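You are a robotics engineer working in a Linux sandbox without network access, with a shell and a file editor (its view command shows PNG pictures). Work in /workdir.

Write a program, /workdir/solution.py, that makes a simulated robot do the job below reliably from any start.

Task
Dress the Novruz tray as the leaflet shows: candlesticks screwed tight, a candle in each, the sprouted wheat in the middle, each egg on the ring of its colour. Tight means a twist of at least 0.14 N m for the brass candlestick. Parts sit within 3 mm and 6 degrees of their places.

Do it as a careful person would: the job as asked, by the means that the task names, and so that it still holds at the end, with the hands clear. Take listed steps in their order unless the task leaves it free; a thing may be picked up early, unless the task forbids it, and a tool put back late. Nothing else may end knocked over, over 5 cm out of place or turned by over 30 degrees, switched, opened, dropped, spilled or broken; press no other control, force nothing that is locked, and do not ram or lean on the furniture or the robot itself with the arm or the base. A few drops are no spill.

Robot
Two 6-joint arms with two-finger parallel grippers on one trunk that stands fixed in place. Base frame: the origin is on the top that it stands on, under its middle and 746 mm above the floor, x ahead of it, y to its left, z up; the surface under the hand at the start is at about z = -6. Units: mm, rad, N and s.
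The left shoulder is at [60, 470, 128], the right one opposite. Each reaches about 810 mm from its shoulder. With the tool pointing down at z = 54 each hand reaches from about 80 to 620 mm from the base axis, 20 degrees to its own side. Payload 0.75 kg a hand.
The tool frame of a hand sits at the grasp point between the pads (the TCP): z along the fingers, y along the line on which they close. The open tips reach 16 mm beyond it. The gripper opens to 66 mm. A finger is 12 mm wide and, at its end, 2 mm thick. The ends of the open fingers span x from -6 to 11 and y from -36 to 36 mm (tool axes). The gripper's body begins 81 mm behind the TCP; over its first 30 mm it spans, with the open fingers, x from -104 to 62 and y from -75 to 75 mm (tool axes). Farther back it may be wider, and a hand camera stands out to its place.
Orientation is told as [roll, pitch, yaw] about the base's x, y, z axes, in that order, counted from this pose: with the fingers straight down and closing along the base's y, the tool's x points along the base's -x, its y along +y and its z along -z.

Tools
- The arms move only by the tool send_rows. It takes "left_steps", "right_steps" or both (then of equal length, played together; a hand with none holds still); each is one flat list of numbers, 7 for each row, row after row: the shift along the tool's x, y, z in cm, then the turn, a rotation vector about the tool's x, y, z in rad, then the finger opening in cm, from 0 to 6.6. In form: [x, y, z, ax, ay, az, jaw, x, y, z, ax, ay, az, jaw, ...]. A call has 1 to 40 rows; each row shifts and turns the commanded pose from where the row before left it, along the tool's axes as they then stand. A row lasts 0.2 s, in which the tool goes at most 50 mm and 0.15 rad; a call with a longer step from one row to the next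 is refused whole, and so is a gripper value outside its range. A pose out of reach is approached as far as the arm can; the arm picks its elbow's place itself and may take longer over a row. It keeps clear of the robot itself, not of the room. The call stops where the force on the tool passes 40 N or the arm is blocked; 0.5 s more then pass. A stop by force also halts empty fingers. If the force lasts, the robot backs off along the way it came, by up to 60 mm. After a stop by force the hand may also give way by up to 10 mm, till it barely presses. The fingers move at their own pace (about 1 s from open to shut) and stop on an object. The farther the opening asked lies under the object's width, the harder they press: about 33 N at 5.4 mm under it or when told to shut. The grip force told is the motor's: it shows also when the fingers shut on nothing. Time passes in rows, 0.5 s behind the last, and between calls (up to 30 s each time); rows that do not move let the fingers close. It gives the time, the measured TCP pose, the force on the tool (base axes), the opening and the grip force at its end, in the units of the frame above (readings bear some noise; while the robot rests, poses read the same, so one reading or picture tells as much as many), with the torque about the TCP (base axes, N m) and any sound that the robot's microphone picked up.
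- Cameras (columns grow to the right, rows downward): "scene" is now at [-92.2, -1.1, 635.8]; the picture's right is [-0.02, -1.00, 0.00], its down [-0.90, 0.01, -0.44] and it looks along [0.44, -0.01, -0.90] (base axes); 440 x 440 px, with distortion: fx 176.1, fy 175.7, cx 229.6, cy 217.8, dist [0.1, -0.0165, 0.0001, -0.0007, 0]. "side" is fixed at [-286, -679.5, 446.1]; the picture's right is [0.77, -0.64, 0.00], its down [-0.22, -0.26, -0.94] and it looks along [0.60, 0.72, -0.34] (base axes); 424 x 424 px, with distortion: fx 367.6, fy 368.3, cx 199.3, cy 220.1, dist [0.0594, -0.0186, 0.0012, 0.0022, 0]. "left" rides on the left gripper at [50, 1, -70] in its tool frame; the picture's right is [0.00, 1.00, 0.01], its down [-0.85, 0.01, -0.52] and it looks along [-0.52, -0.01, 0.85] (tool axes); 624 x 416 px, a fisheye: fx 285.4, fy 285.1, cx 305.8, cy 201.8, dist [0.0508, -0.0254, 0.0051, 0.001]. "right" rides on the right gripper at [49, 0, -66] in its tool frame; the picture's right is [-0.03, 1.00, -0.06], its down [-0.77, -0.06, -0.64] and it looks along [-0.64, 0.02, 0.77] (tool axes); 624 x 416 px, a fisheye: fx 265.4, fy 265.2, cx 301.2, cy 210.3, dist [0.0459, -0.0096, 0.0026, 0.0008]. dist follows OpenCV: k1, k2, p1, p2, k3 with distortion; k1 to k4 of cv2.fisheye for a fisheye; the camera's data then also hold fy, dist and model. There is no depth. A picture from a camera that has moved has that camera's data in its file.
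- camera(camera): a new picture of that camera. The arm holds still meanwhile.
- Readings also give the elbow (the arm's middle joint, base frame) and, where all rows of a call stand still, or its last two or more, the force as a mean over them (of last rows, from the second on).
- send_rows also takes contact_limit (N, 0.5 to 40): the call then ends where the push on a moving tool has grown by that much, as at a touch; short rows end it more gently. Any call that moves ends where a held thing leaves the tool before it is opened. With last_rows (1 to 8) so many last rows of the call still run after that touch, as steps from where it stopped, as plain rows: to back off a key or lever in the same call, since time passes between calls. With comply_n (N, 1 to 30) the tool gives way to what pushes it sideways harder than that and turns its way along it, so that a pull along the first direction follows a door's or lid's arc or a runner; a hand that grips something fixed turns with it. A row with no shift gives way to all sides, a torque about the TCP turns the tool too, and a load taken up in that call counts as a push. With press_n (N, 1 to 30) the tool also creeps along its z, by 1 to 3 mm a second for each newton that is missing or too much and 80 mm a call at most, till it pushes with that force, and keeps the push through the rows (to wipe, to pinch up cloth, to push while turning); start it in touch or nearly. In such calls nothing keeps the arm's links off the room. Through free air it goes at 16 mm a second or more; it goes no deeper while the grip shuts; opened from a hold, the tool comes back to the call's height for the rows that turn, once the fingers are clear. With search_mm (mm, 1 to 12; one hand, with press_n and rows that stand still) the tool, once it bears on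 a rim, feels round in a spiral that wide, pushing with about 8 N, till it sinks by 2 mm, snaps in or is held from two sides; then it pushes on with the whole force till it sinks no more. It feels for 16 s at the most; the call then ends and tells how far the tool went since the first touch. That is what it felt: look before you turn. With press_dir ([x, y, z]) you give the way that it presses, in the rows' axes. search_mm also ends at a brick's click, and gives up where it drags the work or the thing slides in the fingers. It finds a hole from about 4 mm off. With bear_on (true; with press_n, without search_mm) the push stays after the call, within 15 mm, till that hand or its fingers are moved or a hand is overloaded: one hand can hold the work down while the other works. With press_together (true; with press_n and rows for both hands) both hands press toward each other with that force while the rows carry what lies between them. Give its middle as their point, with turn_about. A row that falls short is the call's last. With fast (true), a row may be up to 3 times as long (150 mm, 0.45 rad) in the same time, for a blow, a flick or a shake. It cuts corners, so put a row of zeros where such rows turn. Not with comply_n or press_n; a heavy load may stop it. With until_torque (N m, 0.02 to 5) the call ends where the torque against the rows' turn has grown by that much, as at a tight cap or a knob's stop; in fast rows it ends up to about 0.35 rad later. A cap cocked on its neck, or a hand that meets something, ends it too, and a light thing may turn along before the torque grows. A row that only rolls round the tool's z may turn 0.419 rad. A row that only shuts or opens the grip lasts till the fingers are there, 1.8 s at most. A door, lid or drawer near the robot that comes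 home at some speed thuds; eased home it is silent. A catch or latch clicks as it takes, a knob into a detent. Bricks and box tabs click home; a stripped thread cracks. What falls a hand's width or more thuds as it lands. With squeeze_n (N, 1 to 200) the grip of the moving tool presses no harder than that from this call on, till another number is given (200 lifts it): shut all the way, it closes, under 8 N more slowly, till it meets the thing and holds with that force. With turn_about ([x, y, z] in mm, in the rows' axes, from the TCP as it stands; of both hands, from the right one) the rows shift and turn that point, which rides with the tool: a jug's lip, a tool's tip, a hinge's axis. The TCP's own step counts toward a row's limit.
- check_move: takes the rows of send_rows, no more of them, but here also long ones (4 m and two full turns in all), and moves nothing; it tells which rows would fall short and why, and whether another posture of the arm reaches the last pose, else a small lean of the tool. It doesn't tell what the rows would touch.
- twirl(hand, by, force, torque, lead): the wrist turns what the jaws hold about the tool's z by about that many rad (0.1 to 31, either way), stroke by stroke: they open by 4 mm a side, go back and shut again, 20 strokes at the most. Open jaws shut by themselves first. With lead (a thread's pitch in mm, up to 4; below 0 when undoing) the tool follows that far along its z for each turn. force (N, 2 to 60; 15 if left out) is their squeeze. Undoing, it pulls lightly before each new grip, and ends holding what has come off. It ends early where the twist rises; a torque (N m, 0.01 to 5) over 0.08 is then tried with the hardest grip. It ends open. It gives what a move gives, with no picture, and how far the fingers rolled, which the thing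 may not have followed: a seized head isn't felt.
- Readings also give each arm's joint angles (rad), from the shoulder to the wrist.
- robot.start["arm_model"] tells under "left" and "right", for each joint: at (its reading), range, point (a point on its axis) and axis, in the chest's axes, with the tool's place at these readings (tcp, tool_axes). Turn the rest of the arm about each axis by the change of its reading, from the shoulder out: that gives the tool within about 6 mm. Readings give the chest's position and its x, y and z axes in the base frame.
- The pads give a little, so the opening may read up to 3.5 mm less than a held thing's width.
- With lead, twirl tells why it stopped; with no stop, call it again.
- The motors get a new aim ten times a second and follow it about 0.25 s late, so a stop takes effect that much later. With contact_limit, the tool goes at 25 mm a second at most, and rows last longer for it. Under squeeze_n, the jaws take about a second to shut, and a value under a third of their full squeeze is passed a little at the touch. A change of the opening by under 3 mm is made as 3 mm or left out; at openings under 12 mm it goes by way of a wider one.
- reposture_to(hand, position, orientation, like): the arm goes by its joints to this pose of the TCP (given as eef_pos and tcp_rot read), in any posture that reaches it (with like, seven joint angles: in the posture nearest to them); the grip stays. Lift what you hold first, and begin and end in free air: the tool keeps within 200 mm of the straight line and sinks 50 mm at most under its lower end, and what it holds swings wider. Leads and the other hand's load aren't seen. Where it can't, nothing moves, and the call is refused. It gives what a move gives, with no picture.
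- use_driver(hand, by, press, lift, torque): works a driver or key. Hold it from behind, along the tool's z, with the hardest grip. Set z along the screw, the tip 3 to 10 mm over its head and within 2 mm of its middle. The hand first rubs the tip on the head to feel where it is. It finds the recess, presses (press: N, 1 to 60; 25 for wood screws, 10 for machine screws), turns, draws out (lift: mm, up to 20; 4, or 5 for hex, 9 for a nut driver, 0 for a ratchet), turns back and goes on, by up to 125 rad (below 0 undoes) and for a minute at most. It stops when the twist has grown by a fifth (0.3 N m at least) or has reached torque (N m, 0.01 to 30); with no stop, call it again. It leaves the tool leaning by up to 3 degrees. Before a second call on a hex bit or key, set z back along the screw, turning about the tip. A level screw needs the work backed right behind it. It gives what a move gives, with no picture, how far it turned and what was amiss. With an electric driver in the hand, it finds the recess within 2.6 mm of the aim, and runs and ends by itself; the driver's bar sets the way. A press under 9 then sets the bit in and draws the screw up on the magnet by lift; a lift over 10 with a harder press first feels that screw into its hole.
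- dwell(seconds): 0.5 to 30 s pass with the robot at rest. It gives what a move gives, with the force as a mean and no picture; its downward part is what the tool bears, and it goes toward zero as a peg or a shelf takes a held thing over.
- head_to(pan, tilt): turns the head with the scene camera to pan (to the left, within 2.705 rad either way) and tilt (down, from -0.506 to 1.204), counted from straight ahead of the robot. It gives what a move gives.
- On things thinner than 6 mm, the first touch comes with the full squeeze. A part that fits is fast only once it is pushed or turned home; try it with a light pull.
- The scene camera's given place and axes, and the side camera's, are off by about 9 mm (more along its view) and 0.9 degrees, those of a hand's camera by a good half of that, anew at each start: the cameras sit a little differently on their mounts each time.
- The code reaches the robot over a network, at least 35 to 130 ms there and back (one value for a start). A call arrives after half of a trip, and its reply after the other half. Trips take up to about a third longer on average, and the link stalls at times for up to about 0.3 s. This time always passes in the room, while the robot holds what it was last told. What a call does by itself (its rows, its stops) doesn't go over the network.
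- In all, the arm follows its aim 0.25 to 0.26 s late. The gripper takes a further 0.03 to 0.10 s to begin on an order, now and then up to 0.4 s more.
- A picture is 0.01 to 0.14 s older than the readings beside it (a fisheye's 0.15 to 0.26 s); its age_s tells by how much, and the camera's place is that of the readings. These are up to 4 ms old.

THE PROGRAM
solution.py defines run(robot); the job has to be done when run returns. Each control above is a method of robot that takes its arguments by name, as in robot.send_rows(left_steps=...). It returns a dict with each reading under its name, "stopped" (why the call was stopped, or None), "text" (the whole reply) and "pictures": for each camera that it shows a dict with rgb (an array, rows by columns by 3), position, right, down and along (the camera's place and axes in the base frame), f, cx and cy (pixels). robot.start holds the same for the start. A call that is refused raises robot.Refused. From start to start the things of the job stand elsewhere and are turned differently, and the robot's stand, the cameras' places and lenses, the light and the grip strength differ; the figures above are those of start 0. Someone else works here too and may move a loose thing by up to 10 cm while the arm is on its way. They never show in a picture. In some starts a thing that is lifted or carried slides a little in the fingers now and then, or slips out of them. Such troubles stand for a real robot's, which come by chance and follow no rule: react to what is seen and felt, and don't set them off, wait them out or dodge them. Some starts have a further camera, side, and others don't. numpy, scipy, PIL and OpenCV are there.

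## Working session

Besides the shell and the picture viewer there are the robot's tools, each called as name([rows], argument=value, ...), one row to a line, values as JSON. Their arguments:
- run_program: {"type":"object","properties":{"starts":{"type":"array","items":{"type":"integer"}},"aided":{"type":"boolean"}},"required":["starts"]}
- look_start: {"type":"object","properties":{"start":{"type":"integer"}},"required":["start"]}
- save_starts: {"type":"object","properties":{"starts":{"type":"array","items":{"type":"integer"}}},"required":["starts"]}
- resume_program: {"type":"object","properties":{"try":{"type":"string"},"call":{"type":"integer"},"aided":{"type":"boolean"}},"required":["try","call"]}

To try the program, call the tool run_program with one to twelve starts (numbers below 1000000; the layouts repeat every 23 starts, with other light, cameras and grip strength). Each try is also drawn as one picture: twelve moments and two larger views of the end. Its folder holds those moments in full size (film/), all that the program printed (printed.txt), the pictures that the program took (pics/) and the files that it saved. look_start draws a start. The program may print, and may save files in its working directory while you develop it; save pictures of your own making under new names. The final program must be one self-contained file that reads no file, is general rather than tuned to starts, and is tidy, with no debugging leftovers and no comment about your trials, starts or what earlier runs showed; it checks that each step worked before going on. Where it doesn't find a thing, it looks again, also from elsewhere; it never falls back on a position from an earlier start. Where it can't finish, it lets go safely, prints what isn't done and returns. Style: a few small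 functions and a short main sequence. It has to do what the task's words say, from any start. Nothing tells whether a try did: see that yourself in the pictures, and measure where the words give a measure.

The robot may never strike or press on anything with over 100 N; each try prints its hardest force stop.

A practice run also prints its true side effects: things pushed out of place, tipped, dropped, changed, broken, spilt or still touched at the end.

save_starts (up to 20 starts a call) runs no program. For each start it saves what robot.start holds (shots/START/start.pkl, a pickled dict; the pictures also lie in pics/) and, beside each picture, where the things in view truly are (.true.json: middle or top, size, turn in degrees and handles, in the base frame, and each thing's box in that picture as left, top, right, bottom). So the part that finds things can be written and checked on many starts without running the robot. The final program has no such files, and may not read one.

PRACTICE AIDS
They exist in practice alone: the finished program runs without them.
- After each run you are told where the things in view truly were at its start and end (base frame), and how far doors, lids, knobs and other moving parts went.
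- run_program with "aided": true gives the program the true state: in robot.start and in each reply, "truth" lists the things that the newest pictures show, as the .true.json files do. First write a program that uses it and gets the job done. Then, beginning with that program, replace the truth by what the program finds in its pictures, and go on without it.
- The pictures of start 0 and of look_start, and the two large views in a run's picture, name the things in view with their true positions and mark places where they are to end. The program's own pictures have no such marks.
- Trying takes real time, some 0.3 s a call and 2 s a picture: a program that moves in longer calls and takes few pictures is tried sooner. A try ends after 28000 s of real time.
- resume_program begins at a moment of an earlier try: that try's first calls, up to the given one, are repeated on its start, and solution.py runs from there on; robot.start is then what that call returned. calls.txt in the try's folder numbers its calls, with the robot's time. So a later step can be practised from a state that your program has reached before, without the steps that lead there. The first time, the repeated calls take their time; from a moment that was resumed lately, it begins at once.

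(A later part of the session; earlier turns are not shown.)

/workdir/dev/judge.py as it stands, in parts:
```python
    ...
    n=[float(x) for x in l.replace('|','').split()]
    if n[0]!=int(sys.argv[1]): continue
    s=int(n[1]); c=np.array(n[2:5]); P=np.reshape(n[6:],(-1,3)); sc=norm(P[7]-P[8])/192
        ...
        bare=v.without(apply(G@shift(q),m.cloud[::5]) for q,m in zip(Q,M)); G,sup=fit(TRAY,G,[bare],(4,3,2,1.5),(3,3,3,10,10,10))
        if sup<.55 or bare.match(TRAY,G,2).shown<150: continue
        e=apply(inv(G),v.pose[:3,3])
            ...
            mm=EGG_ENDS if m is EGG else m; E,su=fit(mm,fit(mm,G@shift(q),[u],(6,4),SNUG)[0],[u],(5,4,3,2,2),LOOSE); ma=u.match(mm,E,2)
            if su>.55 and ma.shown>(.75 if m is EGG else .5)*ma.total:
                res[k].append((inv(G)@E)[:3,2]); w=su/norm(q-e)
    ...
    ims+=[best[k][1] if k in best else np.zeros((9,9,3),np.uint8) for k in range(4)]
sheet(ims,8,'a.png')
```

View /workdir/v/a.png

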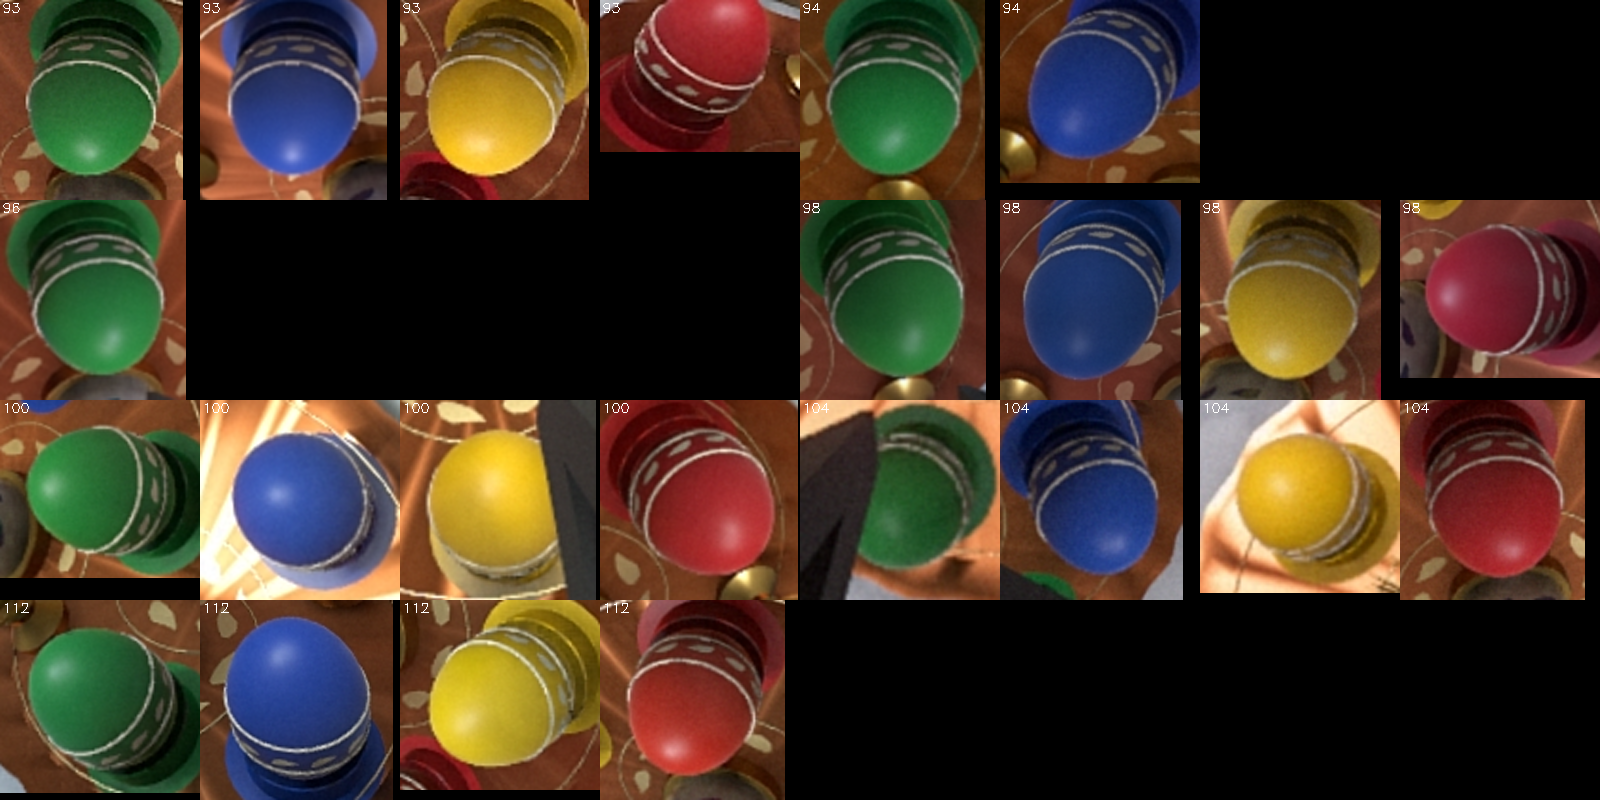

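```bash
cd /workdir/dev; sed -e 's/if n\[0\]!=int(sys.argv\[1\]): continue/if int(n[1]) not in (94,96,97): continue/' -e 's/sup<.55 or bare.match(TRAY,G,2).shown<150/sup<.36 or bare.match(TRAY,G,2).shown<100/' -e 's/su>.55 and ma.shown>(.75/su>.5 and ma.shown>(.6/' -e 's/sheet(ims,8/sheet(ims,4/' judge.py > judge2.py; python3 judge2.py
```

```text
97 scale 1.073 off [1.4 0.4 1.5 1.7 0.7 1.1 1.  0.8 0.5] dz [-1.3 -0.3 -1.3 -1.3  0.3  0.3  0.3  0.4  0.4]
   lean ['0.3(10)', '0.2(9)', '0.2(6)', '0.6(6)', '2.1(8)', '0.9(12)', '0.2(14)']
94 scale 0.967 off [1.4 1.5 1.5 1.5 0.8 0.8 0.4 0.7 0.7] dz [-1.2 -1.2 -1.2 -1.2  0.6  0.6  0.4  0.4  0.4]
   lean ['0.6(5)', '0.4(5)', '0.7(6)', '0.7(6)', '3.2(5)', '0.8(3)', '0.6(9)']
96 scale 0.942 off [1.7 1.6 1.  0.6 0.7 0.7 1.1 0.7 0.7] dz [-1.5 -1.5 -0.5 -0.5  0.   0.  -0.4  0.1  0.1]
   lean ['0.3(6)', '1.3(10)', '0.4(2)', '1.9(2)', '1.3(5)', '0.8(4)', '1.1(8)']
```

View /workdir/v/a.png

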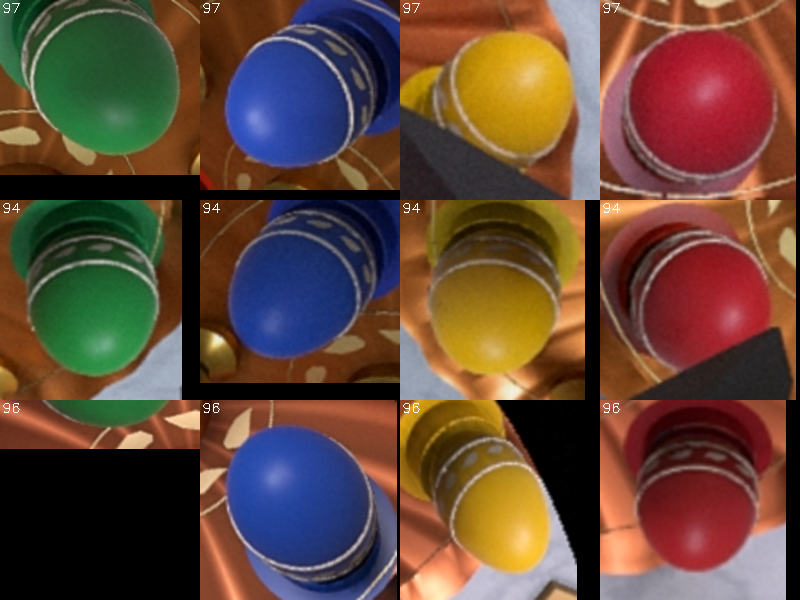

